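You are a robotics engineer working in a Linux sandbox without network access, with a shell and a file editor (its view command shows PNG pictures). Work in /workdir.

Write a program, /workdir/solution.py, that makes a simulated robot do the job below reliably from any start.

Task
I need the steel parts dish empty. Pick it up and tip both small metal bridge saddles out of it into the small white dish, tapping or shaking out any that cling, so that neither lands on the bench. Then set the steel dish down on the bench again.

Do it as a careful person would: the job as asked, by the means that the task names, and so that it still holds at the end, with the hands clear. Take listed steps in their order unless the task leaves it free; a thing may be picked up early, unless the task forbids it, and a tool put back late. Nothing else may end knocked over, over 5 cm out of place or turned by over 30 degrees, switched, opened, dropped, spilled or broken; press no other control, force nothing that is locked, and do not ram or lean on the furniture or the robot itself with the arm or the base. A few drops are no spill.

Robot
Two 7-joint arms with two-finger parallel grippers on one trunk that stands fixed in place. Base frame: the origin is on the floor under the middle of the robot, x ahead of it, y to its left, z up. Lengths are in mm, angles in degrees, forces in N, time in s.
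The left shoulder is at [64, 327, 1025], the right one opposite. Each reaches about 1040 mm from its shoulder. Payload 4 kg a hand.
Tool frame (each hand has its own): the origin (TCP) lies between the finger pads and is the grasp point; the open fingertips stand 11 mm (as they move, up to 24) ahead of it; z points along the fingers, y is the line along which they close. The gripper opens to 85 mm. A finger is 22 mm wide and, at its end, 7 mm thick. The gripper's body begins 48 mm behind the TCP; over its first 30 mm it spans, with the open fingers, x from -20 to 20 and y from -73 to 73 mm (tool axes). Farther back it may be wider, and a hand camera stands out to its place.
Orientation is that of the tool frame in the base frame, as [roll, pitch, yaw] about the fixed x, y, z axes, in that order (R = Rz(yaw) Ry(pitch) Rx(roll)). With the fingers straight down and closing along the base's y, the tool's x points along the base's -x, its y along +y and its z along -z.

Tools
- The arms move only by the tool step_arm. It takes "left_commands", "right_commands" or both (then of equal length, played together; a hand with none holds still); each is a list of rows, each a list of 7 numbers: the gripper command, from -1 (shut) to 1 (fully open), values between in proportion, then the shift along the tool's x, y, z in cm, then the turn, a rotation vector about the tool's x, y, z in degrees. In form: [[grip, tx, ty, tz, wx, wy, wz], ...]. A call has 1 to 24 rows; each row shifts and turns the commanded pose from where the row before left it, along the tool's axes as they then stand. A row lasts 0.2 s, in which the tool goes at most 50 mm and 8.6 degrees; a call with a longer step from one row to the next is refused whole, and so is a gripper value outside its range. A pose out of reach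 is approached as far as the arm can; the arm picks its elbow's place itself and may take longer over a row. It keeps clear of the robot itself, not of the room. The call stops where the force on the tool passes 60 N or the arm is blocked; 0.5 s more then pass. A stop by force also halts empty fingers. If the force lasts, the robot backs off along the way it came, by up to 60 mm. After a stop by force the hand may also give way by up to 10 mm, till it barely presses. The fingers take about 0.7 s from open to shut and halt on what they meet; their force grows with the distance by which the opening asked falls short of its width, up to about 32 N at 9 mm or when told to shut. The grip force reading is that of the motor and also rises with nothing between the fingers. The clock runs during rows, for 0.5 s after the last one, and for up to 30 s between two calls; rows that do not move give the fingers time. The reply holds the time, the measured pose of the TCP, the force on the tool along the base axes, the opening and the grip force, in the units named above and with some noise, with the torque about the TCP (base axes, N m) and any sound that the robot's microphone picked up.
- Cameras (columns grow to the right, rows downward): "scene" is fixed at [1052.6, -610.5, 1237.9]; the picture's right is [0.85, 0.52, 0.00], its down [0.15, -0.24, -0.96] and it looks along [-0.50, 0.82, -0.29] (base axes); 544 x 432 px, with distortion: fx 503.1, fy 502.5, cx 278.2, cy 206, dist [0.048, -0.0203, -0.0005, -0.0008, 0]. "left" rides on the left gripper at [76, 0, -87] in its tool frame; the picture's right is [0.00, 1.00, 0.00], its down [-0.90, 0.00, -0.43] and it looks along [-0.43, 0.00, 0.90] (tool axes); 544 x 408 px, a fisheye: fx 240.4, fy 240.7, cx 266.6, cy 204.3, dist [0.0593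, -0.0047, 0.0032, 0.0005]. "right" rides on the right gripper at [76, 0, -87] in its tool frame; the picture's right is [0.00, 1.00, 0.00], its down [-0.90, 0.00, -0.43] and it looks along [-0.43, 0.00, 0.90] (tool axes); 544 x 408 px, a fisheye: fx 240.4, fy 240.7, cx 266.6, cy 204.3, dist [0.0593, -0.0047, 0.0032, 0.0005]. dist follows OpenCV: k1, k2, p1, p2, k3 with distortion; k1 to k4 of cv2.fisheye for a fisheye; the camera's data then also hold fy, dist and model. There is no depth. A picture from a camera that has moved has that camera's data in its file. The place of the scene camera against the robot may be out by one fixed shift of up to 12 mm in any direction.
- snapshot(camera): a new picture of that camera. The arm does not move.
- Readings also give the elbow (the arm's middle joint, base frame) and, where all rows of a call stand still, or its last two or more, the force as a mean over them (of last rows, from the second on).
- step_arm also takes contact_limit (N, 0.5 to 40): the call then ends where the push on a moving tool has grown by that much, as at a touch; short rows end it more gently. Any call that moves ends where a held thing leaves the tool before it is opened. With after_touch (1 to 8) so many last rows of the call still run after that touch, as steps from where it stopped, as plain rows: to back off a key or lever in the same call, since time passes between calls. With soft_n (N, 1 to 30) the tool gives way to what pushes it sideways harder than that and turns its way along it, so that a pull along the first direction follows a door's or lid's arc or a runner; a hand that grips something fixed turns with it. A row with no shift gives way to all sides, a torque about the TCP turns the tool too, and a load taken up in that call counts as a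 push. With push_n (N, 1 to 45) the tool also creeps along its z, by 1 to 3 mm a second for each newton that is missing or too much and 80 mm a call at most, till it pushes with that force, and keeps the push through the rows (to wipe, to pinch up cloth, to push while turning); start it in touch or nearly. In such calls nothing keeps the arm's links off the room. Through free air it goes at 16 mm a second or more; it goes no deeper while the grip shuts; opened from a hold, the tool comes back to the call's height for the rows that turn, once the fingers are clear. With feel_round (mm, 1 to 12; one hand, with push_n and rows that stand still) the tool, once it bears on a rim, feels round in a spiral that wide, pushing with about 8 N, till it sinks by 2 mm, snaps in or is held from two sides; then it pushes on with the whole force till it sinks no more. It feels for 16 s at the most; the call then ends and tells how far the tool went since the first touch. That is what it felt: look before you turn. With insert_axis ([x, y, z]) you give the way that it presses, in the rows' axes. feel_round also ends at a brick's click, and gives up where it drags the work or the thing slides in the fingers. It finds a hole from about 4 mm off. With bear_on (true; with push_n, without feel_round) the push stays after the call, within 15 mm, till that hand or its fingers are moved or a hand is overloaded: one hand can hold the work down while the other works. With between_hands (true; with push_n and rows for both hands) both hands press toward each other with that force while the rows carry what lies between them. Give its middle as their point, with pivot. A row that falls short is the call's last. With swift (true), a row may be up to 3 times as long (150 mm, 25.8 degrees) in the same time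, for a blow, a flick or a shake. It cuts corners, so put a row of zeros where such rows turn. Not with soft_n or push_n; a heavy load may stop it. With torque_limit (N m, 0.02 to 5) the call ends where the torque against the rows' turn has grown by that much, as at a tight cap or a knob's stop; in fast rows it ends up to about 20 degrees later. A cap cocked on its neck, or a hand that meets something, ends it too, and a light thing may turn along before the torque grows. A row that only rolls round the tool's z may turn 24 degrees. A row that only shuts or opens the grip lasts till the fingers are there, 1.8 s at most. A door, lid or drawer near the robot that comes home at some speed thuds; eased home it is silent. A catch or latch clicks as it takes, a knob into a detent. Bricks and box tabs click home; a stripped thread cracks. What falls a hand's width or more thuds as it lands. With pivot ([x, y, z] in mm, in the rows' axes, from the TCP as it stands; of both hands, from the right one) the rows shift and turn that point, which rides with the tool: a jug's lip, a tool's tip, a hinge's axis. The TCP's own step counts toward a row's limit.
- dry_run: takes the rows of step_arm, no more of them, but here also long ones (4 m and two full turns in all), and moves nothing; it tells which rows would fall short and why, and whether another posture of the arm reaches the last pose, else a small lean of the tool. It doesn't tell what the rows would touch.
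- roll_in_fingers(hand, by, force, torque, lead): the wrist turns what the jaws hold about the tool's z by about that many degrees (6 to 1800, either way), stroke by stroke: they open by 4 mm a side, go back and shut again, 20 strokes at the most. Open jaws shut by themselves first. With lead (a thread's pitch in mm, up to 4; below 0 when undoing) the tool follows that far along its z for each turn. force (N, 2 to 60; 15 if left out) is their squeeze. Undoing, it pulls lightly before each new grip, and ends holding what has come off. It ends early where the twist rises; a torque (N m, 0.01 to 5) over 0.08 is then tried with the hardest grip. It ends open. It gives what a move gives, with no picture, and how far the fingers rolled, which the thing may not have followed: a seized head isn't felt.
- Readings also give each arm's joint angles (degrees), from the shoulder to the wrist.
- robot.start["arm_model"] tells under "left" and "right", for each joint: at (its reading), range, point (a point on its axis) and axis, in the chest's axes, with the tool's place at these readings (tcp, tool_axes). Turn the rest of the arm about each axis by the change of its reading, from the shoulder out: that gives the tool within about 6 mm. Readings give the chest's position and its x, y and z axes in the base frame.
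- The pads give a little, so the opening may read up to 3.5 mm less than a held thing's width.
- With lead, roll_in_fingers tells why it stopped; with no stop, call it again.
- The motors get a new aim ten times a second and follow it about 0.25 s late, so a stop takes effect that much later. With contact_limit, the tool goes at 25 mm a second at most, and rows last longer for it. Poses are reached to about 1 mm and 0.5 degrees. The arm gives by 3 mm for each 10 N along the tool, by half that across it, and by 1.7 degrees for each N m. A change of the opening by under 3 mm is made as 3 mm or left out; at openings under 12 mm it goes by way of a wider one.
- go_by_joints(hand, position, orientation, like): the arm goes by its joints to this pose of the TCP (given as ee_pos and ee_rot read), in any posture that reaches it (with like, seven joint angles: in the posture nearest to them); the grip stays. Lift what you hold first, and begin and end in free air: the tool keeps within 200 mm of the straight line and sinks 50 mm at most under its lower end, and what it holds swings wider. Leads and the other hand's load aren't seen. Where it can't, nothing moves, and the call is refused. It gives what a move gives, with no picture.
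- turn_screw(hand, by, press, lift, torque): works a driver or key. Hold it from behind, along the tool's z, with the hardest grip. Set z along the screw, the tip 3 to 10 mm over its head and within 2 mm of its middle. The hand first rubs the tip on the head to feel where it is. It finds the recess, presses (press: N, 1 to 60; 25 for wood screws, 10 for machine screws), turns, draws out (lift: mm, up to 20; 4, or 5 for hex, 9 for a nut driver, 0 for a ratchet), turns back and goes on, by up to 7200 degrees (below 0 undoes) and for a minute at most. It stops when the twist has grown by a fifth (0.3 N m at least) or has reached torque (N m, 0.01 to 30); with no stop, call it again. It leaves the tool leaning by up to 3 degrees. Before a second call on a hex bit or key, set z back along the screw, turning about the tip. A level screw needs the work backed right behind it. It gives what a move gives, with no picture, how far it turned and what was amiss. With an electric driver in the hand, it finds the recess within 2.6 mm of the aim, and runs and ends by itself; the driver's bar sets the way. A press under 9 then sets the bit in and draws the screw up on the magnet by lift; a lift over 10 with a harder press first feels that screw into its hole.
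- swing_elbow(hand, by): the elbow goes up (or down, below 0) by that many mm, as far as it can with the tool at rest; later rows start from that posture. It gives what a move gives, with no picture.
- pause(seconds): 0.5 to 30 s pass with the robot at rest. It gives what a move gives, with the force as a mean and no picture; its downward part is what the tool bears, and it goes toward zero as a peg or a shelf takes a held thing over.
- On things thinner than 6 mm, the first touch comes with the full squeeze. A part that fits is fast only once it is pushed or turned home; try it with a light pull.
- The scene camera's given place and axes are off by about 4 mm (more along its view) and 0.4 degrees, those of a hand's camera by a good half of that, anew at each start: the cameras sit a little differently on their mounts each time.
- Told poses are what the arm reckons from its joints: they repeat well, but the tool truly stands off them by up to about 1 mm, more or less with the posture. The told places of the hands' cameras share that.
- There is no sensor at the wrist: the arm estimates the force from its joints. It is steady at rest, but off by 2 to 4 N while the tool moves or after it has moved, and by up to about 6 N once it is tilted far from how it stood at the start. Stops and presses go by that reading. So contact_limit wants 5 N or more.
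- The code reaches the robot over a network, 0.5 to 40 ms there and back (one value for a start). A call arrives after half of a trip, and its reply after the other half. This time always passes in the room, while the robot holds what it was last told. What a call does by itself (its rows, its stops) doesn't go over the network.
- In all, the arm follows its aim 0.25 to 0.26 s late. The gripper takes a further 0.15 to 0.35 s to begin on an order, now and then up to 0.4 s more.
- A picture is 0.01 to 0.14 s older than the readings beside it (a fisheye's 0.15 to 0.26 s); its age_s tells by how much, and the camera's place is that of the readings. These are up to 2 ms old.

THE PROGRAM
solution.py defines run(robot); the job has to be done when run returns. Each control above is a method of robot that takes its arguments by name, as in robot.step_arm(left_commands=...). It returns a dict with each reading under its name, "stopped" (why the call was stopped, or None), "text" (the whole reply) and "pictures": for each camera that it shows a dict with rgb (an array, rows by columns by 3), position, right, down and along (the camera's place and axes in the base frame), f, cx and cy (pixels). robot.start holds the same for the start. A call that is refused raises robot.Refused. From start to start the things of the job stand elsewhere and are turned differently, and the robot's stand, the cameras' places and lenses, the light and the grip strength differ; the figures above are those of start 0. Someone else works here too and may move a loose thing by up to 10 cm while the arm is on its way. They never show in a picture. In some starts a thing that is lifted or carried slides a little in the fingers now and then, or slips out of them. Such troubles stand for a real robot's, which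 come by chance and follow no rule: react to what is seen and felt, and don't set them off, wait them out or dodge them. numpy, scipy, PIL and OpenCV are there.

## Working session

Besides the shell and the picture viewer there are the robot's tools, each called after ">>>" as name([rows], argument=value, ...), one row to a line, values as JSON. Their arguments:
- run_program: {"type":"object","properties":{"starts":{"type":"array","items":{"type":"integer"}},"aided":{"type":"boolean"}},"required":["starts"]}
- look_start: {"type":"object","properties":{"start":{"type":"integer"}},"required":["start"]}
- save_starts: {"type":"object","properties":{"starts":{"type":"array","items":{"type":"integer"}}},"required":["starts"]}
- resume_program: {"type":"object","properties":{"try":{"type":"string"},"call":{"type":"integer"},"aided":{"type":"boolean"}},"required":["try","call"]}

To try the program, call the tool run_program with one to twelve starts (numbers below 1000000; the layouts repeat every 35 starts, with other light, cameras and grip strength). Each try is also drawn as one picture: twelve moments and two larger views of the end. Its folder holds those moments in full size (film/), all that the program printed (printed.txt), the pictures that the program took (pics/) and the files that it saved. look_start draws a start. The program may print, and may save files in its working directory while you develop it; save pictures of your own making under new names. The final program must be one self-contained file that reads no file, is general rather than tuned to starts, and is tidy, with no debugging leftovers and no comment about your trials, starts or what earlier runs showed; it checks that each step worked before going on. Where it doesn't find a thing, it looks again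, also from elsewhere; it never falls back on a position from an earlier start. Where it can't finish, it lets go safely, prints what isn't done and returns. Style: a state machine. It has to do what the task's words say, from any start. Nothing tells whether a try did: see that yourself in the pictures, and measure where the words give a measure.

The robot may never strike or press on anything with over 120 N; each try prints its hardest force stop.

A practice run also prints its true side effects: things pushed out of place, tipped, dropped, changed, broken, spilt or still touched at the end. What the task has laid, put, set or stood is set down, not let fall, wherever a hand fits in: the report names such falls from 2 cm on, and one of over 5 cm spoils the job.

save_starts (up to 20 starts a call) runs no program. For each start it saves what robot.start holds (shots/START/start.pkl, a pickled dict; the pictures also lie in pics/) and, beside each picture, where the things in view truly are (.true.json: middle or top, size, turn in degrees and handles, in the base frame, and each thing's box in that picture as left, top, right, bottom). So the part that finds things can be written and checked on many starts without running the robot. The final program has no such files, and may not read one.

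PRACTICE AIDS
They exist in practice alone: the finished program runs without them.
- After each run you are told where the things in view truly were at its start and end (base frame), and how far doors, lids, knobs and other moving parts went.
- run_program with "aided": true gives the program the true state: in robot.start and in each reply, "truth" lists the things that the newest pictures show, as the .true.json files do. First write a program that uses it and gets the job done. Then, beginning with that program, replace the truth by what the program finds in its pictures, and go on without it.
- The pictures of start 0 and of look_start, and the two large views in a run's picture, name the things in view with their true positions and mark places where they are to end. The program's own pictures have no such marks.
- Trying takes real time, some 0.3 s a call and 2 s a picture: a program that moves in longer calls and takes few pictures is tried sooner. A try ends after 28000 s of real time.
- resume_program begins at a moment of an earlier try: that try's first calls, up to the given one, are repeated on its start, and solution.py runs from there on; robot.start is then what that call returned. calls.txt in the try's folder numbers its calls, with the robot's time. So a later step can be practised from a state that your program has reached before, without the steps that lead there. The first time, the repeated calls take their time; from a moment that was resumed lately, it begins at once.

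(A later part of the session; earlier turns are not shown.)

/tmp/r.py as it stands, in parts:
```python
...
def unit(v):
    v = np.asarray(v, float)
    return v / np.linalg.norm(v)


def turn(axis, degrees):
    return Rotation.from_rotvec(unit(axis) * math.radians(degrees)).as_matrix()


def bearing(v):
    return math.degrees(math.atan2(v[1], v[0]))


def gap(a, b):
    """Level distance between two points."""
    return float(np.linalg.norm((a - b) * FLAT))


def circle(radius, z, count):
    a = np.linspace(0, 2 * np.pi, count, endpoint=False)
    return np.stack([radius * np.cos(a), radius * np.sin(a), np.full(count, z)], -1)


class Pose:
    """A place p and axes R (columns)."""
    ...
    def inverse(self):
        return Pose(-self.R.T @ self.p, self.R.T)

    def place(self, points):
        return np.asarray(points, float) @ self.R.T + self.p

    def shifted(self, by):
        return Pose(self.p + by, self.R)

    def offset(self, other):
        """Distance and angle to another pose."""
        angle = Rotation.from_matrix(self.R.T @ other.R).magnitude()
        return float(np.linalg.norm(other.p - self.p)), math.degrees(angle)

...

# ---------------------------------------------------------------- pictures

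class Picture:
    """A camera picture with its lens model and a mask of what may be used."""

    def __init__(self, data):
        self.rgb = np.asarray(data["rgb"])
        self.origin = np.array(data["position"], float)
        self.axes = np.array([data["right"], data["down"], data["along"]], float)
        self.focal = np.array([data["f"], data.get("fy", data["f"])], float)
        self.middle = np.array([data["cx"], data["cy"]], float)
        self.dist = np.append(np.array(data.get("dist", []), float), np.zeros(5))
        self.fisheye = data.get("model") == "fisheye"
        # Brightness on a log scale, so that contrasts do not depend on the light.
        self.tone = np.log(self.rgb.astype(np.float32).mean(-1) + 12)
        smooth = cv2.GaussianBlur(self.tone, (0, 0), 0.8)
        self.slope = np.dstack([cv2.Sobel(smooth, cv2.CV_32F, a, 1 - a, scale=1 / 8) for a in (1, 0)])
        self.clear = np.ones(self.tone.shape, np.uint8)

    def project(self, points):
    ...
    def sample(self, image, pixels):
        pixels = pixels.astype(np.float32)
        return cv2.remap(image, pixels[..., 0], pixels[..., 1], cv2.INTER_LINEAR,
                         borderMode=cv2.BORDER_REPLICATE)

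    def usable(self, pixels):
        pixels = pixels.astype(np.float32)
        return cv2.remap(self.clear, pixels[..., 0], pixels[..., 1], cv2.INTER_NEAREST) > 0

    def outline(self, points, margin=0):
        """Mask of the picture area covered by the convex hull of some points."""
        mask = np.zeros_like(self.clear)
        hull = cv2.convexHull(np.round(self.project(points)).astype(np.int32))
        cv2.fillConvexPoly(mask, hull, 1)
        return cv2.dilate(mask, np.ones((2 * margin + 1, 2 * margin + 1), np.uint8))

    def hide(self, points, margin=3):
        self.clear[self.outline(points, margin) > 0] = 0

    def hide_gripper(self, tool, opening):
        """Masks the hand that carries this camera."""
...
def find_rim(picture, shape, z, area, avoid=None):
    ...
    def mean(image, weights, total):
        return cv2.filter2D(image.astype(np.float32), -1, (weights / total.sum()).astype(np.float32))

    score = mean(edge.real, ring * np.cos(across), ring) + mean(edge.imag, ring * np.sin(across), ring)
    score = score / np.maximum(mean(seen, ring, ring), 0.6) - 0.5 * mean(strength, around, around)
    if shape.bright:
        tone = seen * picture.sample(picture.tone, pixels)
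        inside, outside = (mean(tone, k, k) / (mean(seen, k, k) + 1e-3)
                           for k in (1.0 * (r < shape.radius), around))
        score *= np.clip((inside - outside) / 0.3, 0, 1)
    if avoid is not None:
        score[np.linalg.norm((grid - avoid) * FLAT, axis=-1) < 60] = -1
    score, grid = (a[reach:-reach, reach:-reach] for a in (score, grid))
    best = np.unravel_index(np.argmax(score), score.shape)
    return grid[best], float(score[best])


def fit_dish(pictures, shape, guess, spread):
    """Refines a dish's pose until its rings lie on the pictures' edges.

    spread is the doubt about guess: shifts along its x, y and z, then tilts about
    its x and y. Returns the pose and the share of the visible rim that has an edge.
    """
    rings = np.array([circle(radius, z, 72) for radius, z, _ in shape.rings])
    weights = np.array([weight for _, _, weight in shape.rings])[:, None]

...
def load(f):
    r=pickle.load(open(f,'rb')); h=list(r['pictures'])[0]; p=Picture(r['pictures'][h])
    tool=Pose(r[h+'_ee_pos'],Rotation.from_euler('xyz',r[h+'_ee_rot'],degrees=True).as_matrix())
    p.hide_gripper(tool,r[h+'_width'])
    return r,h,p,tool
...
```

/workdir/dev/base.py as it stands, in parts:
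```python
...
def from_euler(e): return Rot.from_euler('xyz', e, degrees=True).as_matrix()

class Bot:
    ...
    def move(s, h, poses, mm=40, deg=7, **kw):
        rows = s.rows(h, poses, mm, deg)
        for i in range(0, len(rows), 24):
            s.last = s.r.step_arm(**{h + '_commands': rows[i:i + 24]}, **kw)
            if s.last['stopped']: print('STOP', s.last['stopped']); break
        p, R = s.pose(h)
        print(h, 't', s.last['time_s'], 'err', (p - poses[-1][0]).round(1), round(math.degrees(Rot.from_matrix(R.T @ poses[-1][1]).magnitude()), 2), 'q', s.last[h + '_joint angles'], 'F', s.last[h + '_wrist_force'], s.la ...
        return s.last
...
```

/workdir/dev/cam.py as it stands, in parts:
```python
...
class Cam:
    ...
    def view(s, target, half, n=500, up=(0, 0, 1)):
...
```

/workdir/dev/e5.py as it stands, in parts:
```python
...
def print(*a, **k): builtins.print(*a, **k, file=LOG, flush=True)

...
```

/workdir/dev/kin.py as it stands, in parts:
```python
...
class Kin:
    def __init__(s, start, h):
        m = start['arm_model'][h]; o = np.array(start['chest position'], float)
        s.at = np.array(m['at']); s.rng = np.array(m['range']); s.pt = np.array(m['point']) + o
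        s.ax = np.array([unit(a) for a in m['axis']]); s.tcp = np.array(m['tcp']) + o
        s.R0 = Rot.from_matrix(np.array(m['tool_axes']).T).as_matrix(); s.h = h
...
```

View /tmp/m1.png

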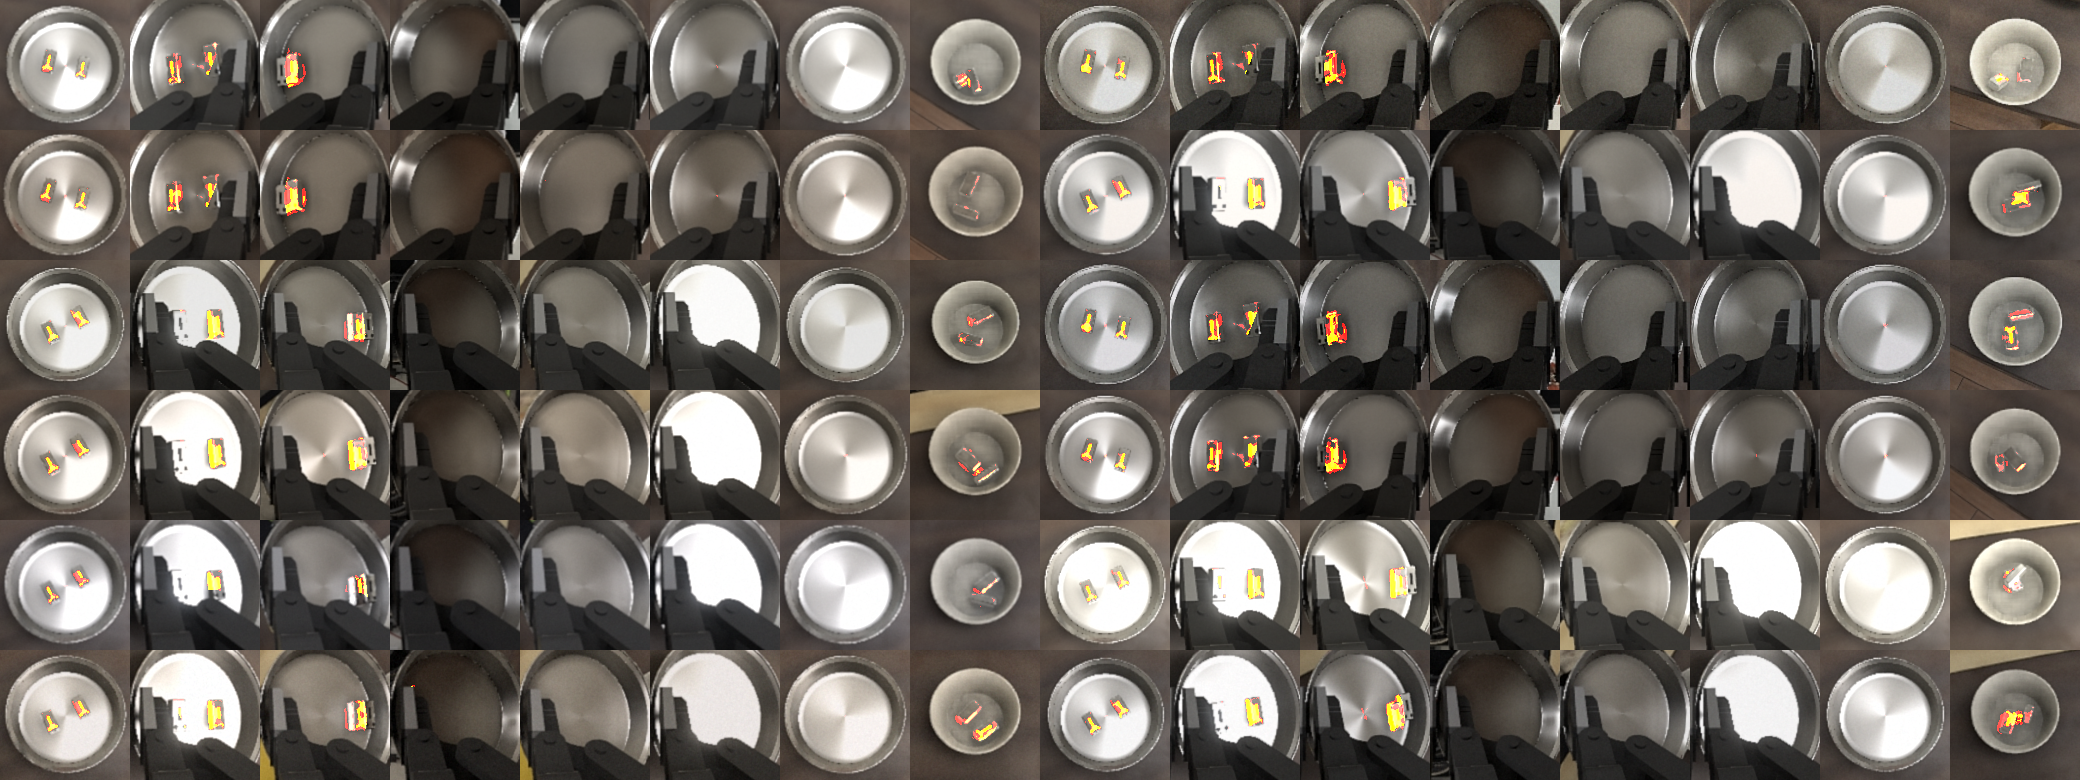

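```bash
cd /workdir && for d in runs/007_*; do head -1 $d/log.txt | cut -c1-24 | tr '\n' ' '; grep -A1 like $d/log.txt | tr -d '\n' | sed 's/\.[0-9]*//g; s/  */ /g' | cut -c1-40; done; head -12 runs/007_start12/calls.txt | cut -c1-200; python3 - <<'EOF'
import pickle,numpy as np
s=pickle.load(open('shots/0/start.pkl','rb'))
for h in ('left','right'):
    m=s['arm_model'][h]; print(h,m['range'],np.round(m['point'][1]),np.round(m['axis'][0],2))
EOF
```

```text
PLAN right 1 40 577 [ 85 like [ 9 49 1 78 -23 9 -3]
PLAN right 1 40 654 [ 90 like [ 11 56 1 61 -11 18 -16]
PLAN left -1 45 689 [ 90 like [ 23 67 1 41 -10 23 -16 ]
PLAN left -1 40 621 [ 80 like [ 26 54 1 65 -13 16 -14]
PLAN left -1 50 695 [ 90 like [ 26 70 1 37 -12 19 -12]
PLAN left -1 40 641 [850 like [ 22 57 1 59 -11 19 -16]
PLAN right 1 40 577 [ 85 like [ 9 49 1 78 -23 9 -3]
PLAN left -1 40 686 [900 like [ 21 64 1 42 -8 28 -20]
PLAN right 1 40 577 [ 85 like [ 9 49 1 78 -23 9 -3]
PLAN right 1 40 542 [ 80 like [ 13 45 1 86 -44 5 18]
PLAN left -1 40 688 [900 like [ 21 64 1 42 -8 28 -20]
PLAN left -1 40 688 [ 85 like [ 28 65 1 41 -8 29 -20]
1 8.2 s go_by_joints
2 8.2 s snapshot
3 10.2 s step_arm
4 10.3 s snapshot
5 11.4 s step_arm
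6 11.4 s snapshot
7 13.0 s step_arm
8 13.1 s snapshot
9 14.6 s step_arm
10 15.7 s step_arm
11 18.1 s step_arm
12 18.8 s step_arm
left [[-175.0, 175.0], [-126.0, 126.0], [-175.0, 175.0], [2.0, 145.0], [-175.0, 175.0], [-117.0, 117.0], [-175.0, 175.0]] [ 64. 327.   0.] [ 0.  0. -1.]
right [[-175.0, 175.0], [-126.0, 126.0], [-175.0, 175.0], [2.0, 145.0], [-175.0, 175.0], [-117.0, 117.0], [-175.0, 175.0]] [  63. -334.    0.] [0. 0. 1.]
```

```bash
cd /workdir && cat > src/10_head.py <<'EOF'
"""Empty the steel parts dish into the small white dish and set it down again.

The steel dish is wider than the jaws, so one hand pinches its wall, carries it
low over the bench, brings the lip opposite the pinch over the white dish and
tips it about that lip. Both dishes are found by their round rims. Lengths are
in mm, angles in degrees, places in the base frame unless stated otherwise.
"""
import math
from collections import Counter
from dataclasses import dataclass
from enum import Enum, auto

import cv2
import numpy as np
from scipy.spatial.transform import Rotation

UP = np.array([0.0, 0.0, 1.0])
FLAT = np.array([1.0, 1.0, 0.0])


@dataclass(frozen=True)
class Shape:
    """A round dish. Its frame lies in the middle of the rim, z up."""
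    name: str
    height: float
    rings: tuple            # (radius, z, weight) of the edges seen from above, the rim first
    floor: tuple            # (radius, z) of the smooth part of its floor
    bright: bool            # always lighter than the bench

    @property
    def radius(self):
        return self.rings[0][0]


STEEL = Shape("steel dish", 29.5, ((50.5, 0, 1.0), (46, -3, 0.4), (41.5, -16, 0.8)), (38, -16), False)
WHITE = Shape("white dish", 28.0, ((34.3, 0, 1.0),), (21, -24), True)

# The steel dish in its own frame, with x toward the pinch.
LIP = np.array([-49.0, 0.0, 0.0])
UNDERSIDE = np.array([(-42.0, 0.0, -20.5), (-30.0, 0.0, -29.5)])
DOWN_THE_WALL = np.array([-0.259, 0.0, -0.966])

# Where searching begins. The bench's height is measured at the first pinch.
BENCH_GUESS = 850.0
SEARCH_AREA = (600, 1080, -450, 500)

CARRY_HEIGHT = 15.0         # of the foot over the bench
BESIDE = 120.0              # between the dishes' middles where tilting begins
READY_TILT = 60.0           # the saddles still rest in the corner
POUR_TILT = 110.0
EASY_SPAN = 690.0           # shoulder to wrist; beyond it the elbow gets unsteady
FULL_SPAN = 712.0

OPEN, AJAR, NARROW, SHUT = 1.0, -0.55, -0.7, -1.0


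class Trouble(Exception):
    """A step did not work as planned."""
EOF
python3 - <<'EOF'
s=open('src/20_geom.py').read()
s=s.replace('''def gap(a, b):''','''def level(degrees):
    """The level unit vector with that bearing."""
    return turn(UP, degrees)[:, 0]


def gap(a, b):''')
open('src/20_geom.py','w').write(s)
s=open('src/30_pic.py').read()
s=s.replace("def __init__(self, data):","def __init__(self, data, shift=0.0):")
s=s.replace("""        self.rgb = np.asarray(data["rgb"])
        self.origin = np.array(data["position"], float)
        self.axes = np.array([data["right"], data["down"], data["along"]], float)
""","""        self.axes = np.array([data["right"], data["down"], data["along"]], float)
        self.origin = np.array(data["position"], float) + shift * self.axes[2]
""")
s=s.replace("self.rgb.astype(np.float32).mean(-1)","np.asarray(data[\"rgb\"], np.float32).mean(-1)")
s=s.replace("""        smooth = cv2.GaussianBlur(self.tone, (0, 0), 0.8)
        self.slope = np.dstack([cv2.Sobel(smooth,""","""        self.slope = np.dstack([cv2.Sobel(self.tone,""")
s=s.replace("""        self.tone = np.log(np.asarray(data["rgb"], np.float32).mean(-1) + 12)
""","""        grey = np.asarray(data["rgb"], np.float32).mean(-1)
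        self.tone = cv2.GaussianBlur(np.log(grey + 12), (0, 0), 0.8)
""")
open('src/30_pic.py','w').write(s)

s=open('src/40_rims.py').read()
a=s.index("def fit_dish")
s=s[:a]+'''def fit_dish(picture, shape, guess, spread):
    """Refines a dish's pose until its rings lie on the picture's edges.

    spread is the doubt about guess: shifts along its x, y and z, then tilts about
    its x and y. Returns the pose and the share of the visible rim that has an edge.
    """
    rings = np.array([circle(radius, z, 72) for radius, z, _ in shape.rings])
    weights = np.array([weight for _, _, weight in shape.rings])[:, None]

    def poses(trials):
        changes = trials * spread
        tilts = np.pad(np.radians(changes[:, 3:]), ((0, 0), (0, 1)))
        return guess.place(changes[:, :3]), guess.R @ Rotation.from_rotvec(tilts).as_matrix()

    def edges(trials):
        """Steepness across every ring point of every trial, and what the first one has in view."""
        middles, axes = poses(trials)
        pixels = picture.project(rings @ axes.transpose(0, 2, 1)[:, None] + middles[:, None, None])
        along = np.roll(pixels, -1, 2) - np.roll(pixels, 1, 2)
        along /= np.linalg.norm(along, axis=-1, keepdims=True) + 1e-9
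        slope = picture.sample(picture.slope, pixels.reshape(len(trials), -1, 2)).reshape(pixels.shape)
        steep = np.abs(slope[..., 0] * along[..., 1] - slope[..., 1] * along[..., 0])
        return steep, picture.usable(pixels[0])

    draw = np.random.default_rng(0)
    best, scatter = np.zeros(5), np.eye(5)
    for count in [1500] * 3 + [300] * 8:
        trials = np.vstack([best, draw.multivariate_normal(best, scatter, count)])
        steep, seen = edges(trials)
        share = weights * seen / max((weights * seen).sum(), 20)
        score = (share * steep / (steep + 0.1)).sum((1, 2)) - 0.002 * (trials**2).sum(1)
        elite = trials[np.argsort(score)[-25:]]
        best, scatter = elite[-1], 1.5 * np.cov(elite.T) + 1e-5 * np.eye(5)

    steep, seen = edges(best[None])
    middles, axes = poses(best[None])
    return Pose(middles[0], axes[0]), (seen[0] & (steep[0, 0] > 0.03)).sum() / max(seen[0].sum(), 28)


def sight(picture, shape, near, avoid, doubt=4.0):
    """The rim's middle of a dish that stands within a good 10 cm of near, or None."""
    area = (near[0] - 130, near[0] + 130, near[1] - 130, near[1] + 130)
    middle, score = find_rim(picture, shape, near[2], area, avoid)
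    if score < 0.25:
        return None
    pose, support = fit_dish(picture, shape, Pose(middle), (2.5, 2.5, doubt, 0, 0))
    return pose.p if support > 0.75 else None


def shows_parts(picture, shape, pose):
    """Whether fine detail, such as a saddle's edges and slot, lies on a dish's smooth floor."""
    floor = picture.outline(pose.place(circle(*shape.floor, 36)))
    floor &= picture.outline(pose.place(circle(0.87 * shape.radius, -3, 36))) & picture.clear
    floor = cv2.erode(floor, np.ones((5, 5), np.uint8))
    # Turned steel glints in a star around its middle.
    floor &= 1 - picture.outline(pose.place(circle(4, shape.floor[1], 12)))
    disc = cv2.getStructuringElement(cv2.MORPH_ELLIPSE, (7, 7))
    closed, opened = (cv2.morphologyEx(picture.tone, how, disc) for how in (cv2.MORPH_CLOSE, cv2.MORPH_OPEN))
    return int(floor[closed - opened > (0.08 if shape.bright else 0.12)].sum()) > 20
'''
s=s.replace("    if avoid is not None:\n        score[","    if avoid is not None:\n        score[")
open('src/40_rims.py','w').write(s)
EOF
cat > src/50_arm.py <<'EOF'


# ---------------------------------------------------------------- the arms

class Arm:
    """One arm with its gripper and camera."""

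    WRIST = 309.5           # behind the TCP
    # Elbow up and wrist unflipped: the joints then have room for the whole pour.
    POSTURE = [15, 55, 0, 60, -15, 15, -10]

    def __init__(self, robot, name):
        self.robot, self.name, self.reply = robot, name, robot.start
        self.shoulder = np.add(robot.start["chest position"], robot.start["arm_model"][name]["point"][1])
        self.rest, self.rest_joints = self.pose(), list(self.read("joint angles"))
        self.aim = self.rest        # the commanded pose, on which rows build
        self.grip = OPEN
        self.resting = True
        self.camera_shift = 0.0     # how far the camera sits ahead of its told place

    def read(self, what):
        return self.reply[f"{self.name}_{what}"]

    def pose(self):
        axes = Rotation.from_euler("xyz", self.read("ee_rot"), degrees=True).as_matrix()
        return Pose(self.read("ee_pos"), axes)

    def is_at(self, goal):
        distance, angle = self.pose().offset(goal)
        return distance < 7 and angle < 3

    def span(self, tool):
        return float(np.linalg.norm(tool.place([0, 0, -self.WRIST]) - self.shoulder))

    def within(self, tool, span):
        """The tool pose, drawn toward the shoulder until the arm spans no more than that."""
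        inward = unit((self.shoulder - tool.p) * FLAT)
        for _ in range(100):
            if self.span(tool) <= span:
                break
            tool = tool.shifted(3 * inward)
        return tool

    def viewpoint(self, target, height=70.0, aside=0.0):
        """A tool pose from which the camera looks down on target."""
        ahead = level(bearing(target - self.shoulder) + aside)
        z, x = unit(ahead - UP), unit(ahead + UP)
        tool = Pose(target - 0.7 * height * ahead + height * UP, np.column_stack([x, np.cross(z, x), z]))
        return self.within(tool, EASY_SPAN)

    def follow(self, poses, mm=40.0, degrees=7.0, **options):
        """Moves through the poses in rows of limited length. Returns whether it got there."""
        at, rows = self.aim, []
        for goal in poses:
            distance, angle = at.offset(goal)
            count = max(1, math.ceil(distance / mm - 1e-6), math.ceil(angle / degrees - 1e-6))
            shift = (goal.p - at.p) / count
            spin = Rotation.from_matrix(at.R.T @ goal.R).as_rotvec() / count
            for _ in range(count):
                rows.append([self.grip, *(at.R.T @ shift / 10).tolist(), *np.degrees(spin).tolist()])
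                at = Pose(at.p + shift, at.R @ Rotation.from_rotvec(spin).as_matrix())
        for first in range(0, len(rows), 24):
            self.reply = self.robot.step_arm(**{f"{self.name}_commands": rows[first:first + 24]}, **options)
            if self.reply["stopped"]:
                break
        arrived = not self.reply["stopped"] and self.is_at(at)
        self.aim = at if arrived else self.pose()
        return arrived

    def move(self, *poses, **options):
        """Like follow, but comes to rest for a sharp picture and insists on arriving."""
        if not self.follow([*poses, poses[-1]], **options):
            raise Trouble(self.reply["stopped"] or f"the {self.name} arm fell short")

    def touch(self, goal, mm, force):
        """Moves slowly toward goal. Returns whether something stopped it on the way."""
        self.follow([goal], mm=mm, contact_limit=force)
        return bool(self.reply["stopped"])

    def set_grip(self, grip):
        self.grip = grip
        self.follow([self.aim])

    def swing(self, goal, like):
        """Goes by the joints, into the posture nearest to like."""
        angles = Rotation.from_matrix(goal.R).as_euler("xyz", degrees=True)
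        self.reply = self.robot.go_by_joints(hand=self.name, position=goal.p.tolist(),
                                             orientation=angles.tolist(), like=like)
        self.aim = self.pose()

    def visit(self, goal):
        """Takes the open hand to a pose in free air."""
        self.grip = OPEN
        if self.resting:
            self.swing(goal.shifted(60 * UP), self.POSTURE)
            self.resting = False
        if self.aim.p[2] < goal.p[2] - 10:
            self.move(self.aim.shifted((goal.p[2] - self.aim.p[2]) * UP), goal)
        else:
            self.move(goal)

    def park(self):
        if not self.resting:
            self.follow([self.within(self.aim.shifted(90 * UP), EASY_SPAN)])
            self.swing(self.rest, self.rest_joints)
            self.resting = True

    def look(self):
        picture = Picture(self.robot.snapshot(camera=self.name)["pictures"][self.name], self.camera_shift)
        picture.hide_gripper(self.pose(), self.read("width"))
        return picture


class Pinch:
    """A way to hold the steel dish by its wall: with which arm, and how the fingers lean along the rim."""

    # Tool points that hang lowest: the knuckles and the block opposite the camera.
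    BULGES = np.array([(x, side * y, z) for side in (1, -1) for x, y, z in
                       ((-11, 20, 24), (-11, 43, -18), (-12, 66, -70), (-57, 25, -85), (-57, 25, -125))])

    def __init__(self, arm, side, lean):
        self.arm, self.side, self.lean = arm, side, lean
        down, along = turn([0, 1, 0], 20) @ -UP, np.array([0.0, side, 0.0])
        c, s = math.cos(math.radians(lean)), math.sin(math.radians(lean))
        z, x = c * down + s * along, c * along - s * down
        lowest_corner = np.array([42.5, -2.5 * side, -17.5])
        self.tool = Pose(lowest_corner - 24 * z + 11 * x, np.column_stack([x, np.cross(z, x), z]))

    def axes(self, place, tilt=0.0):
        """The dish's axes at that tilt, with the fingers pointing from the shoulder to place."""
        tilted = turn([0, 1, 0], -tilt)
        heading = bearing(place - self.arm.shoulder)
        return turn(UP, heading - bearing(tilted @ self.tool.R[:, 2])) @ tilted

    def upright(self, middle):
        return Pose(middle, self.axes(middle))

    def pouring(self, white, tilt, rise=0.0):
        """The dish's pose with its lip over the white dish, short of the middle."""
        short, height = np.interp(tilt, [READY_TILT, 76], [22, 8]), np.interp(tilt, [READY_TILT, 80], [12, 5])
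        lip = white - short * self.axes(white, 90)[:, 2] + (height + rise) * UP
        axes = self.axes(white, tilt)
        return Pose(lip - axes @ LIP, axes)

    def tilting(self, middle, white):
        """Dish poses from upright at middle to ready for pouring, lifted clear of the white dish."""
        begin, end = self.upright(middle), self.pouring(white, READY_TILT)
        lows = [dish.place(UNDERSIDE)[:, 2].min() for dish in (begin, end)]
        path = []
        for u in np.linspace(0, 1, 14):
            way = np.interp(u, [0.3, 1], [0, 1])
            axes = self.axes(middle + way * (white - middle), np.interp(u, [0.08, 0.9], [0, READY_TILT]))
            lip = begin.place(LIP) + way * (end.place(LIP) - begin.place(LIP))
            dish = Pose(lip - axes @ LIP, axes)
            path.append(dish.shifted((np.interp(u, [0, 0.25], lows) - dish.place(UNDERSIDE)[:, 2].min()) * UP))
        return path

    def strain(self, dish):
        """How far the arm would be stretched beyond ease with the dish there."""
        return max(0.0, self.arm.span(dish * self.tool) - EASY_SPAN)

    def crowding(self, middle, white):
        """How much room the hand lacks to the white dish while the steel dish stands at middle."""
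        points = (self.upright(middle) * self.tool).place(self.BULGES) - white
        room = np.maximum(np.linalg.norm(points * FLAT, axis=1) - WHITE.radius, points[:, 2])
        return max(0.0, 12 - room.min())

    def awkwardness(self):
        """Least with a middling lean, and on the side where the saddles slide out one behind the other."""
        in_line = (self.side > 0) == (self.arm.name == "right")
        return max(self.lean - 40, 0.1 * (40 - self.lean)) + (0 if in_line else 5)
EOF
cat > src/60_job.py <<'EOF'


# ---------------------------------------------------------------- the job

class State(Enum):
    FIND = auto()           # both dishes, roughly
    LOOK = auto()           # choose the pinch and look at both dishes from near
    GRASP = auto()
    CARRY = auto()          # one leg: toward the white dish or, once empty, back
    TILT = auto()
    POUR = auto()
    SHAKE = auto()
    LEVEL = auto()
    SET_DOWN = auto()
    CHECK = auto()          # look into the steel dish on the bench
    CONFIRM = auto()        # look into the white dish
    GIVE_UP = auto()
    DONE = auto()


class Job:
    """Each state is a method of the same name that returns the next state."""

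    LIMITS = {State.FIND: 5, State.LOOK: 12, State.GRASP: 14, State.POUR: 4}
    REGRIPS = 4

    def __init__(self, robot):
        self.robot = robot
        self.arms = [Arm(robot, "left"), Arm(robot, "right")]
        self.visits = Counter()
        self.bench, self.bench_felt = BENCH_GUESS, False
        self.steel = self.white = None      # the rims' middles, as they stand on the bench
        self.home = None                    # where the steel dish goes back to
        self.pinch = None
        self.hold = None                    # the held dish in the tool frame
        self.first_hold = self.first_width = None
        self.tilted = self.emptied = self.handing_over = False
        self.regrips = 0
        self.trouble = "no reason known"

    @property
    def arm(self):
        return self.pinch.arm

    def run(self):
        state = State.FIND
        while state is not State.DONE:
            self.visits[state] += 1
            if self.visits[state] > self.LIMITS.get(state, 80):
                state = State.GIVE_UP
            try:
                state = getattr(self, state.name.lower())()
            except (Trouble, self.robot.Refused) as trouble:
                self.trouble = f"{state.name}: {trouble}"
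                print(f"Trouble in {self.trouble}")
                state = self.after_trouble(state)

    def after_trouble(self, state):
        if state is State.GIVE_UP:
            return State.DONE
        if self.hold is not None:
            return State.LEVEL if self.tilted and self.gripping() else State.SET_DOWN
        return State.FIND if state in (State.FIND, State.LOOK, State.CHECK, State.CONFIRM) else State.LOOK

    # ------------------------------------------------------------ helpers

    def standing(self, shape, place):
        """The rim's middle of a dish that stands on the bench under place."""
        return place * FLAT + (self.bench + shape.height) * UP

    def beside_white(self):
        """Where tilting begins: between the dishes, so surely over the bench."""
        distance = gap(self.steel, self.white)
        if distance < BESIDE + 30:
            return self.steel
        return self.standing(STEEL, self.white + (self.steel - self.white) * BESIDE / distance)

    def choose_pinch(self):
        """The easiest pinch. If no arm reaches both dishes, one that can bring the steel dish nearer."""
        options = []
        beside = self.beside_white()
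        for arm in self.arms:
            for side in (1, -1):
                for lean in (30, 35, 40, 45, 50, 55):
                    pinch = Pinch(arm, side, lean)
                    taking = pinch.strain(pinch.upright(self.steel + 35 * UP))
                    if self.emptied:
                        going = pinch.strain(pinch.upright(self.home + 35 * UP))
                    else:
                        going = max(pinch.strain(pinch.upright(beside + 35 * UP)),
                                    pinch.strain(pinch.pouring(self.white, READY_TILT)))
                    crowding = max(pinch.crowding(place, self.white) for place in (self.steel, beside))
                    too_far = [strain > FULL_SPAN - EASY_SPAN for strain in (taking, going)]
                    cost = max(taking, 0 if too_far[1] else going) + 3 * crowding + pinch.awkwardness()
                    cost += 0.01 * arm.span(pinch.upright(self.steel) * pinch.tool) + 3 * arm.resting
                    options.append((too_far, cost, pinch))
        too_far, _, self.pinch = min(options, key=lambda option: option[:2])
        if too_far[0]:
            raise Trouble("the steel dish is out of reach")
        self.handing_over = too_far[1]
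        for arm in self.arms:
            if arm is not self.arm:
                arm.park()

    def locate(self, shape, near, avoid):
        """Looks at a dish from above, from further views if need be. Returns its middle and the picture."""
        for height, aside in ((70, 0), (70, 0), (130, 15), (70, -10)):
            self.arm.visit(self.arm.viewpoint(self.standing(shape, near), height, aside))
            picture = self.arm.look()
            middle = sight(picture, shape, self.standing(shape, near), avoid)
            if middle is not None and gap(middle, near) < 40 and height < 100:
                return middle, picture
            near = near if middle is None else middle
        raise Trouble(f"the {shape.name} is not seen standing where it was")

    def gripping(self):
        return 1.2 < self.arm.read("width") < 9

    def carry_dish(self, *dishes, **options):
        self.arm.move(*self.tools_for(dishes), **options)

    def tools_for(self, dishes):
        return [self.arm.within(dish * self.hold.inverse(), FULL_SPAN) for dish in dishes]

    def watch_hold(self):
        """Measures how the dish lies in the fingers now. Returns the picture and the dish's pose."""
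        if not self.gripping():
            raise Trouble("the steel dish has left the fingers")
        picture, tool = self.arm.look(), self.arm.pose()
        for slide, spread in ((0, (3, 3, 4, 4, 5)), (8, (4, 5, 6, 7, 9))):
            guess = tool * self.hold * Pose(slide * DOWN_THE_WALL)
            dish, support = fit_dish(picture, STEEL, guess, spread)
            if support > 0.7:
                self.hold = tool.inverse() * dish
                return picture, dish
        raise Trouble("the steel dish is not seen in the fingers")

    def slide(self):
        """How far the dish has slid. The jaws also close a little as they leave its curved wall."""
        seen = -(self.first_hold.inverse() * self.hold).p[2]
        felt = 4 * (self.first_width - self.arm.read("width"))
        return (seen + felt) / 2

    def wants_regrip(self, tolerated):
        if self.slide() > tolerated and self.regrips < self.REGRIPS:
            self.regrips += 1
            print("The steel dish has slid in the fingers; setting it down for a new grip.")
            return True
        return False

    def watch_white(self, picture, dish):
        """Finds the white dish past the held one. Returns how far it is off, or None if it is not seen."""
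        picture.hide(dish.place(np.vstack([circle(STEEL.radius, 0, 36), circle(32, -STEEL.height, 18)])))
        middle = sight(picture, WHITE, self.white, None, doubt=1.0)
        if middle is None:
            return None
        off, self.white = gap(middle, self.white), self.standing(WHITE, middle)
        return off

    # ------------------------------------------------------------ states

    def find(self):
        def views():
            if self.visits[State.FIND] == 1:
                yield Picture(self.robot.start["pictures"]["scene"])
            for arm in self.arms[::1 if self.visits[State.FIND] % 2 else -1]:
                for other in self.arms:
                    if other is not arm:
                        other.park()
                for y in (0.2, 0.9):
                    target = np.array([np.mean(SEARCH_AREA[:2]), y * arm.shoulder[1], self.bench])
                    arm.visit(arm.viewpoint(target, height=230))
                    yield arm.look()
            for arm in self.arms:
                arm.park()
            yield Picture(self.robot.snapshot(camera="scene")["pictures"]["scene"])

        found = {STEEL: (None, 0.33), WHITE: (None, 0.36)}
        for picture in views():
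            for shape in found:
                avoid = found[STEEL][0] if shape is WHITE else None
                result = find_rim(picture, shape, self.bench + shape.height, SEARCH_AREA, avoid)
                found[shape] = max(found[shape], result, key=lambda pair: pair[1])
            if all(middle is not None for middle, _ in found.values()):
                self.steel, self.white = found[STEEL][0], found[WHITE][0]
                return State.LOOK
        missing = " and ".join(shape.name for shape in found if found[shape][0] is None)
        raise Trouble(f"{missing} not found")

    def look(self):
        self.choose_pinch()
        if not self.handing_over:
            self.white = self.standing(WHITE, self.locate(WHITE, self.white, self.steel)[0])
        return State.CHECK

    def check(self):
        self.steel, picture = self.locate(STEEL, self.steel, self.white)
        self.emptied = self.visits[State.POUR] > 0 and not shows_parts(picture, STEEL, Pose(self.steel))
        if self.home is None or not self.visits[State.CARRY]:
            self.home = self.steel
        if self.emptied and (self.at_home() or self.visits[State.GRASP] >= self.LIMITS[State.GRASP] - 2):
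            return State.CONFIRM
        arm = self.arm
        self.choose_pinch()
        return State.GRASP if self.arm is arm else State.LOOK

    def at_home(self):
        """Whether the steel dish is back, or as near as the white dish allows."""
        return gap(self.steel, self.home) < 25 or gap(self.home, self.white) < 100

    def grasp(self):
        arm = self.arm

        def down_the_wall(depth):
            return self.pinch.upright(self.steel) * Pose(depth * DOWN_THE_WALL) * self.pinch.tool

        arm.grip = AJAR
        arm.move(down_the_wall(-45))
        middle = sight(arm.look(), STEEL, self.steel, self.white)
        if middle is None or gap(middle, self.steel) > 10:
            self.steel = self.steel if middle is None else middle
            raise Trouble("the steel dish is no longer under the hand")
        self.steel = np.append(middle[:2], (middle[2] + self.steel[2]) / 2)

        arm.move(down_the_wall(-36), down_the_wall(-8), mm=10)
        arm.set_grip(NARROW)
        if not arm.touch(down_the_wall(14), mm=1.5, force=5):
            arm.move(down_the_wall(-45), mm=15)
            raise Trouble("the finger did not find the steel dish's floor")
        wall = self.pinch.axes(self.steel) @ DOWN_THE_WALL
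        depth = float((arm.pose().p - down_the_wall(0).p) @ wall)
        arm.follow([down_the_wall(depth - 0.7)])
        arm.set_grip(SHUT)
        self.steel = self.steel + depth * wall[2] * UP
        self.hold = arm.pose().inverse() * self.pinch.upright(self.steel)

        picture = arm.look()
        dish, support = fit_dish(picture, STEEL, self.pinch.upright(self.steel), (3, 3, 5, 0.5, 0.5))
        if not self.gripping() or support < 0.7:
            raise Trouble("the pinch has missed the wall")

        # The touch gives the true height, and with it the camera's error along its view.
        felt = self.steel[2] - STEEL.height
        self.bench, self.bench_felt = min(felt, self.bench) if self.bench_felt else felt, True
        error = (self.bench + STEEL.height - dish.p[2]) / picture.axes[2, 2]
        arm.camera_shift += error
        dish = dish.shifted(error * picture.axes[2])
        self.steel, self.white = dish.p, self.standing(WHITE, self.white)
        self.hold = self.first_hold = arm.pose().inverse() * dish
        self.first_width = arm.read("width")

        self.carry_dish(self.pinch.upright(self.steel + CARRY_HEIGHT * UP), mm=8)
        return State.CARRY

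    def carry(self):
        picture, dish = self.watch_hold()
        self.watch_white(picture, dish)
        way = ((self.home if self.emptied else self.beside_white()) - self.steel) * FLAT
        distance = np.linalg.norm(way)
        if distance < 3 and self.emptied or self.wants_regrip(7 if self.emptied else 4):
            return State.SET_DOWN
        if distance < 3:
            return State.SET_DOWN if self.handing_over else State.TILT

        leg = [self.steel + way * u for u in np.linspace(0, 1 / math.ceil(distance / 150), 6)]
        dishes = [self.pinch.upright(place + CARRY_HEIGHT * UP) for place in leg]
        in_reach = [dish for dish in dishes if self.pinch.strain(dish) < FULL_SPAN - EASY_SPAN]
        clear = min(gap(place, self.white) for place in leg) > min(100, gap(self.steel, self.white) - 1)
        if len(in_reach) < 2 or not clear:
            self.home = self.steel if self.emptied and not clear else self.home
            return State.SET_DOWN
        self.carry_dish(*in_reach[1:])
        self.steel = self.standing(STEEL, in_reach[-1].p)
        return State.CARRY

    def tilt(self):
        self.tilted = True
        self.carry_dish(*self.pinch.tilting(self.steel + CARRY_HEIGHT * UP, self.white)[1:], degrees=8.5)
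        off = self.watch_white(*self.watch_hold())
        if off is None or off > 15:
            raise Trouble("the white dish is not under the lip")
        return State.LEVEL if self.wants_regrip(9) else State.POUR

    def pour(self):
        tilts = [65, 70, *range(74, 98, 3), 100, 105, POUR_TILT]
        self.carry_dish(*(self.pinch.pouring(self.white, tilt) for tilt in tilts))
        picture, dish = self.watch_hold()
        if shows_parts(picture, STEEL, dish) or self.visits[State.POUR] > 1:
            return State.SHAKE
        self.emptied = True
        return State.LEVEL

    def shake(self):
        for stroke in (15, 25, 40):
            low, high = (self.pinch.pouring(self.white, POUR_TILT + 5, rise) for rise in (3, 3 + stroke))
            self.carry_dish(low, *[high, high, low, low] * 3, mm=150, swift=True)
            picture, dish = self.watch_hold()
            self.emptied = not shows_parts(picture, STEEL, dish)
            if self.emptied or self.slide() > 9:
                break
        return State.LEVEL

    def level(self):
        tilt = (self.arm.pose() * self.hold).tilt()
        back = [self.pinch.pouring(self.white, t) for t in np.arange(READY_TILT + 7.5, tilt - 3, 7.5)]
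        path = self.pinch.tilting(self.steel + CARRY_HEIGHT * UP, self.white)
        path = [path[0]] + [dish for dish in path if dish.tilt() < tilt + 3] + back
        self.tilted = False
        self.carry_dish(*path[::-1], degrees=8.5)
        return State.CARRY if self.emptied else State.SET_DOWN

    def set_down(self):
        """Sets the dish down, if the hand still has it, and takes the hand off."""
        arm = self.arm
        if self.gripping():
            above, below = self.tools_for([self.pinch.upright(self.steel + z * UP) for z in (9, -25)])
            arm.follow([above], mm=15)
            if not arm.touch(below, mm=2, force=8):
                print("The bench was not felt under the steel dish.")
        self.hold, self.tilted = None, False
        arm.set_grip(AJAR)
        arm.move(arm.aim.shifted(-45 * arm.aim.R @ self.pinch.tool.R.T @ DOWN_THE_WALL), mm=15)
        return State.CHECK

    def confirm(self):
        if self.arm.span(self.arm.viewpoint(self.white)) > EASY_SPAN or self.handing_over:
            self.emptied = False
            self.choose_pinch()
        middle, picture = self.locate(WHITE, self.white, self.steel)
        if shows_parts(picture, WHITE, Pose(middle)):
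            print("Done: the steel dish stands empty on the bench, and the white dish has its saddles.")
        else:
            print("Not done: the steel dish stands empty, but no saddle is seen in the white dish.")
        self.arm.park()
        return State.DONE

    def give_up(self):
        left = "putting the emptied steel dish back" if self.emptied else "emptying the steel dish"
        print(f"Not done: {left}. Last trouble: {self.trouble}.")
        if self.hold is not None:
            if self.tilted:
                self.level()
            self.set_down()
        for arm in self.arms:
            arm.park()
        return State.DONE


def run(robot):
    Job(robot).run()
EOF
cat > dev/harness.py <<'EOF'


# ================= harness
import builtins, pickle, time, traceback
LOG = open('log.txt', 'w')
def log(*a): builtins.print(*a, file=LOG, flush=True)
def print(*a): log('PRINT', *a); builtins.print(*a)
def r1(v): return None if v is None else np.round(v, 1).tolist()
_P = Picture.__init__; PICS = []
def _pi(s, data, shift=0.0):
    _P(s, data, shift); s.n = len(PICS); s.im = cv2.resize(np.asarray(data['rgb'])[:, :, ::-1], None, fx=1, fy=1).copy(); s.data = data; s.shift = shift; PICS.append(s); s.tag = CUR[0]
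Picture.__init__ = _pi; CUR = ['']
_fit, _find, _shows = fit_dish, find_rim, shows_parts
def fit_dish(p, shape, guess, spread):
    pose, s = _fit(p, shape, guess, spread)
    for rad, z, _ in shape.rings:
        for q in np.round(p.project(pose.place(circle(rad, z, 36)))).astype(int):
            if 0 <= q[0] < p.im.shape[1] and 0 <= q[1] < p.im.shape[0]: p.im[q[1], q[0]] = (0, 0, 255)
    log('   fit', p.n, shape.name[:5], r1(pose.p), 'd', r1((guess.inverse() * pose).p), 'tilt', round(pose.tilt()), 'sup', round(s, 2)); return pose, s
def find_rim(p, shape, *a):
    m, s = _find(p, shape, *a); log('   rim', p.n, shape.name[:5], r1(m), 'score', round(s, 2)); return m, s
def shows_parts(p, shape, pose):
    r = _shows(p, shape, pose); log('   parts', p.n, shape.name[:5], r); return r
def wrap(name):
    f = getattr(Job, name)
    def g(s):
        CUR[0] = name; log(name.upper(), 't', max(a.reply['time_s'] for a in s.arms))
        r = f(s)
        if name in ('look', 'check'): log('   pinch', s.arm.name, s.pinch.side, s.pinch.lean, s.handing_over)
        if name == 'grasp': log('   bench', round(s.bench, 1), 'shift', round(s.arm.camera_shift, 1), 'w', s.first_width, s.arm.read('finger_force'), 'hold', r1((s.pinch.tool * s.hold).p))
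        return r
    setattr(Job, name, g)
for st in State:
    if st is not State.DONE: wrap(st.name.lower())
_wh = Job.watch_hold
def wh(s):
    r = _wh(s); d = s.first_hold.inverse() * s.hold
    log('   hold', r1(d.p), round(d.tilt()), 'w', s.arm.read('width'), 'slide', round(s.slide(), 1)); return r
Job.watch_hold = wh
_fo = Arm.follow
def fo(s, poses, **k):
    r = _fo(s, poses, **k)
    log('   mv', s.name[0], s.reply['time_s'], r, r1(s.pose().offset(poses[-1])), np.round(s.read('joint angles')).astype(int).tolist(), 'F', s.read('wrist_force'), (s.reply['stopped'] or '')[:90])
    for l in s.reply['text'].split('\n'):
        if not l.startswith(('left', 'right', 'time_s', 'chest', 'stopped', 'done')): log('   TEXT', l)
    return r
Arm.follow = fo
def run(robot):
    j = Job(robot)
    try: j.run()
    except Exception: log(traceback.format_exc()); builtins.print('CRASH')
    log('END', dict((k.name, v) for k, v in j.visits.items()))
    for p in PICS:
        cv2.putText(p.im, f'{p.n} {p.tag}', (5, 395), 0, 0.6, (0, 255, 255), 1); cv2.imwrite(f'ov_{p.n:02d}.jpg', p.im, [1, 92])
    pickle.dump([(p.tag, p.data, p.shift, p.clear) for p in PICS], open('pictures.pkl', 'wb'))
EOF
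cat > /tmp/a.py <<'EOF'
import pickle, json, glob
class R:
    Refused=RuntimeError
def tr(things,name): return np.array([x for x in things if x['name']==name][0]['centre'])
for i in range(35):
    d=f'shots/{i}'; r=R(); r.start=pickle.load(open(d+'/start.pkl','rb')); th=json.load(open(d+'/pics/000_scene.true.json'))['things']
    j=Job(r); j.steel=j.standing(STEEL,tr(th,'steel parts dish')); j.white=j.standing(WHITE,tr(th,'small oil dish'))
    j.choose_pinch(); p=j.pinch; a=p.arm; b=j.beside_white(); j.hold=p.tool.inverse()
    path=p.tilting(b+15*UP,j.white)+[p.pouring(j.white,t) for t in (65,70,74,90,110)]
    T=[x*p.tool for x in path]
    steps=np.array([T[k].offset(T[k+1]) for k in range(13)])
    print(i,j.steel[:2],j.white[:2],a.name[0],p.side,p.lean,int(j.handing_over),'span',round(a.span(p.upright(j.steel)*p.tool)),round(max(a.span(t) for t in T[:13])),round(max(a.span(t) for t in T[13:])),'crowd',round(p.crowding(j.steel,j.white)),round(p.crowding(b,j.white)),'step',steps.max(0).round())
EOF
cat src/*.py /tmp/a.py > /tmp/r.py && python3 /tmp/r.py
```

```text
0 [900. -50.] [882. 318.] l -1 40 0 span 680 671 621 crowd 0 0 step [20.  9.]
1 [ 800. -100.] [837. 130.] l -1 40 0 span 620 658 605 crowd 0 0 step [20.  9.]
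2 [ 900. -150.] [820.  14.] r 1 40 0 span 618 683 632 crowd 0 0 step [17.  9.]
3 [ 850. -150.] [768. 150.] r 1 40 0 span 579 688 663 crowd 0 0 step [19.  9.]
4 [900. -50.] [845. 193.] l 1 40 0 span 688 683 602 crowd 0 0 step [17.  9.]
5 [ 850. -150.] [740. -16.] r 1 40 0 span 577 627 557 crowd 0 0 step [17.  9.]
6 [ 800. -100.] [691.  83.] r 1 40 0 span 539 606 559 crowd 0 0 step [17. 10.]
7 [900. -50.] [958. 186.] l -1 45 0 span 668 719 691 crowd 0 0 step [20.  8.]
8 [ 900. -100.] [973. 308.] l -1 45 0 span 689 716 693 crowd 0 0 step [20.  8.]
9 [ 850. -150.] [908. 142.] l -1 40 0 span 688 716 669 crowd 0 0 step [20.  9.]
10 [ 850. -150.] [748.  66.] r 1 40 0 span 579 646 603 crowd 0 0 step [17.  9.]
11 [ 900. -100.] [809. 122.] r 1 40 0 span 636 715 679 crowd 0 0 step [17.  9.]
12 [ 900. -100.] [840. 180.] l 1 45 0 span 689 649 578 crowd 0 0 step [16.  9.]
13 [ 800. -100.] [880. 152.] l -1 40 0 span 623 681 643 crowd 0 0 step [20.  9.]
14 [ 900. -150.] [907. 167.] l 1 55 0 span 682 644 610 crowd 0 0 step [15.  7.]
15 [ 900. -150.] [903. 110.] r 1 55 0 span 569 687 693 crowd 0 0 step [16.  7.]
16 [850. -50.] [818. 297.] l -1 40 0 span 645 624 566 crowd 0 0 step [20.  9.]
17 [850. -50.] [868. 197.] l -1 40 0 span 641 674 620 crowd 0 0 step [20.  9.]
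18 [ 800. -100.] [798. 129.] r 1 40 0 span 544 687 676 crowd 0 0 step [20.  9.]
19 [ 850. -100.] [730. 262.] r 1 45 0 span 572 691 681 crowd 0 0 step [18.  9.]
20 [850. -50.] [822. 106.] r 1 40 0 span 604 706 682 crowd 0 0 step [19.  9.]
21 [800. -50.] [691. 167.] r 1 40 0 span 555 641 607 crowd 0 0 step [18.  9.]
22 [ 850. -100.] [816. 154.] r 1 45 0 span 573 694 685 crowd 0 0 step [18.  9.]
23 [ 800. -100.] [829.  67.] r 1 40 0 span 542 676 670 crowd 0 0 step [21.  9.]
24 [ 900. -100.] [882. 152.] l 1 45 0 span 689 685 624 crowd 0 0 step [16.  9.]
25 [ 850. -150.] [840.  -9.] r 1 40 0 span 579 673 650 crowd 0 0 step [20. 10.]
26 [ 900. -100.] [936. 145.] l -1 45 0 span 689 716 677 crowd 0 0 step [20.  8.]
27 [ 800. -100.] [736. 219.] r 1 40 0 span 542 691 676 crowd 0 0 step [20.  9.]
28 [ 850. -150.] [857.  94.] r 1 45 0 span 555 690 685 crowd 0 0 step [19.  9.]
29 [ 850. -150.] [ 735. -124.] r 1 40 0 span 573 633 511 crowd 0 0 step [17.  9.]
30 [ 850. -150.] [895. 132.] l -1 40 0 span 688 710 659 crowd 0 0 step [20.  9.]
31 [ 800. -150.] [829.   3.] r 1 40 0 span 525 649 640 crowd 0 0 step [21.  9.]
32 [ 850. -100.] [789.  99.] r 1 40 0 span 589 682 651 crowd 0 0 step [18.  9.]
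33 [ 800. -100.] [842.  34.] r 1 40 0 span 543 666 668 crowd 0 0 step [24.  9.]
34 [900. -50.] [785. 181.] r 1 40 0 span 648 725 689 crowd 0 0 step [17.  9.]
```

```bash
cd /workdir && sed -i 's/for u in np.linspace(0, 1, 14):/for u in np.linspace(0, 1, 17):/' src/50_arm.py && cat src/*.py dev/harness.py > solution.py && python3 -m pyflakes solution.py 2>&1 | head; python3 -c "import solution" && rm -f log.txt
```

```text
python3.13: No module named pyflakes
```

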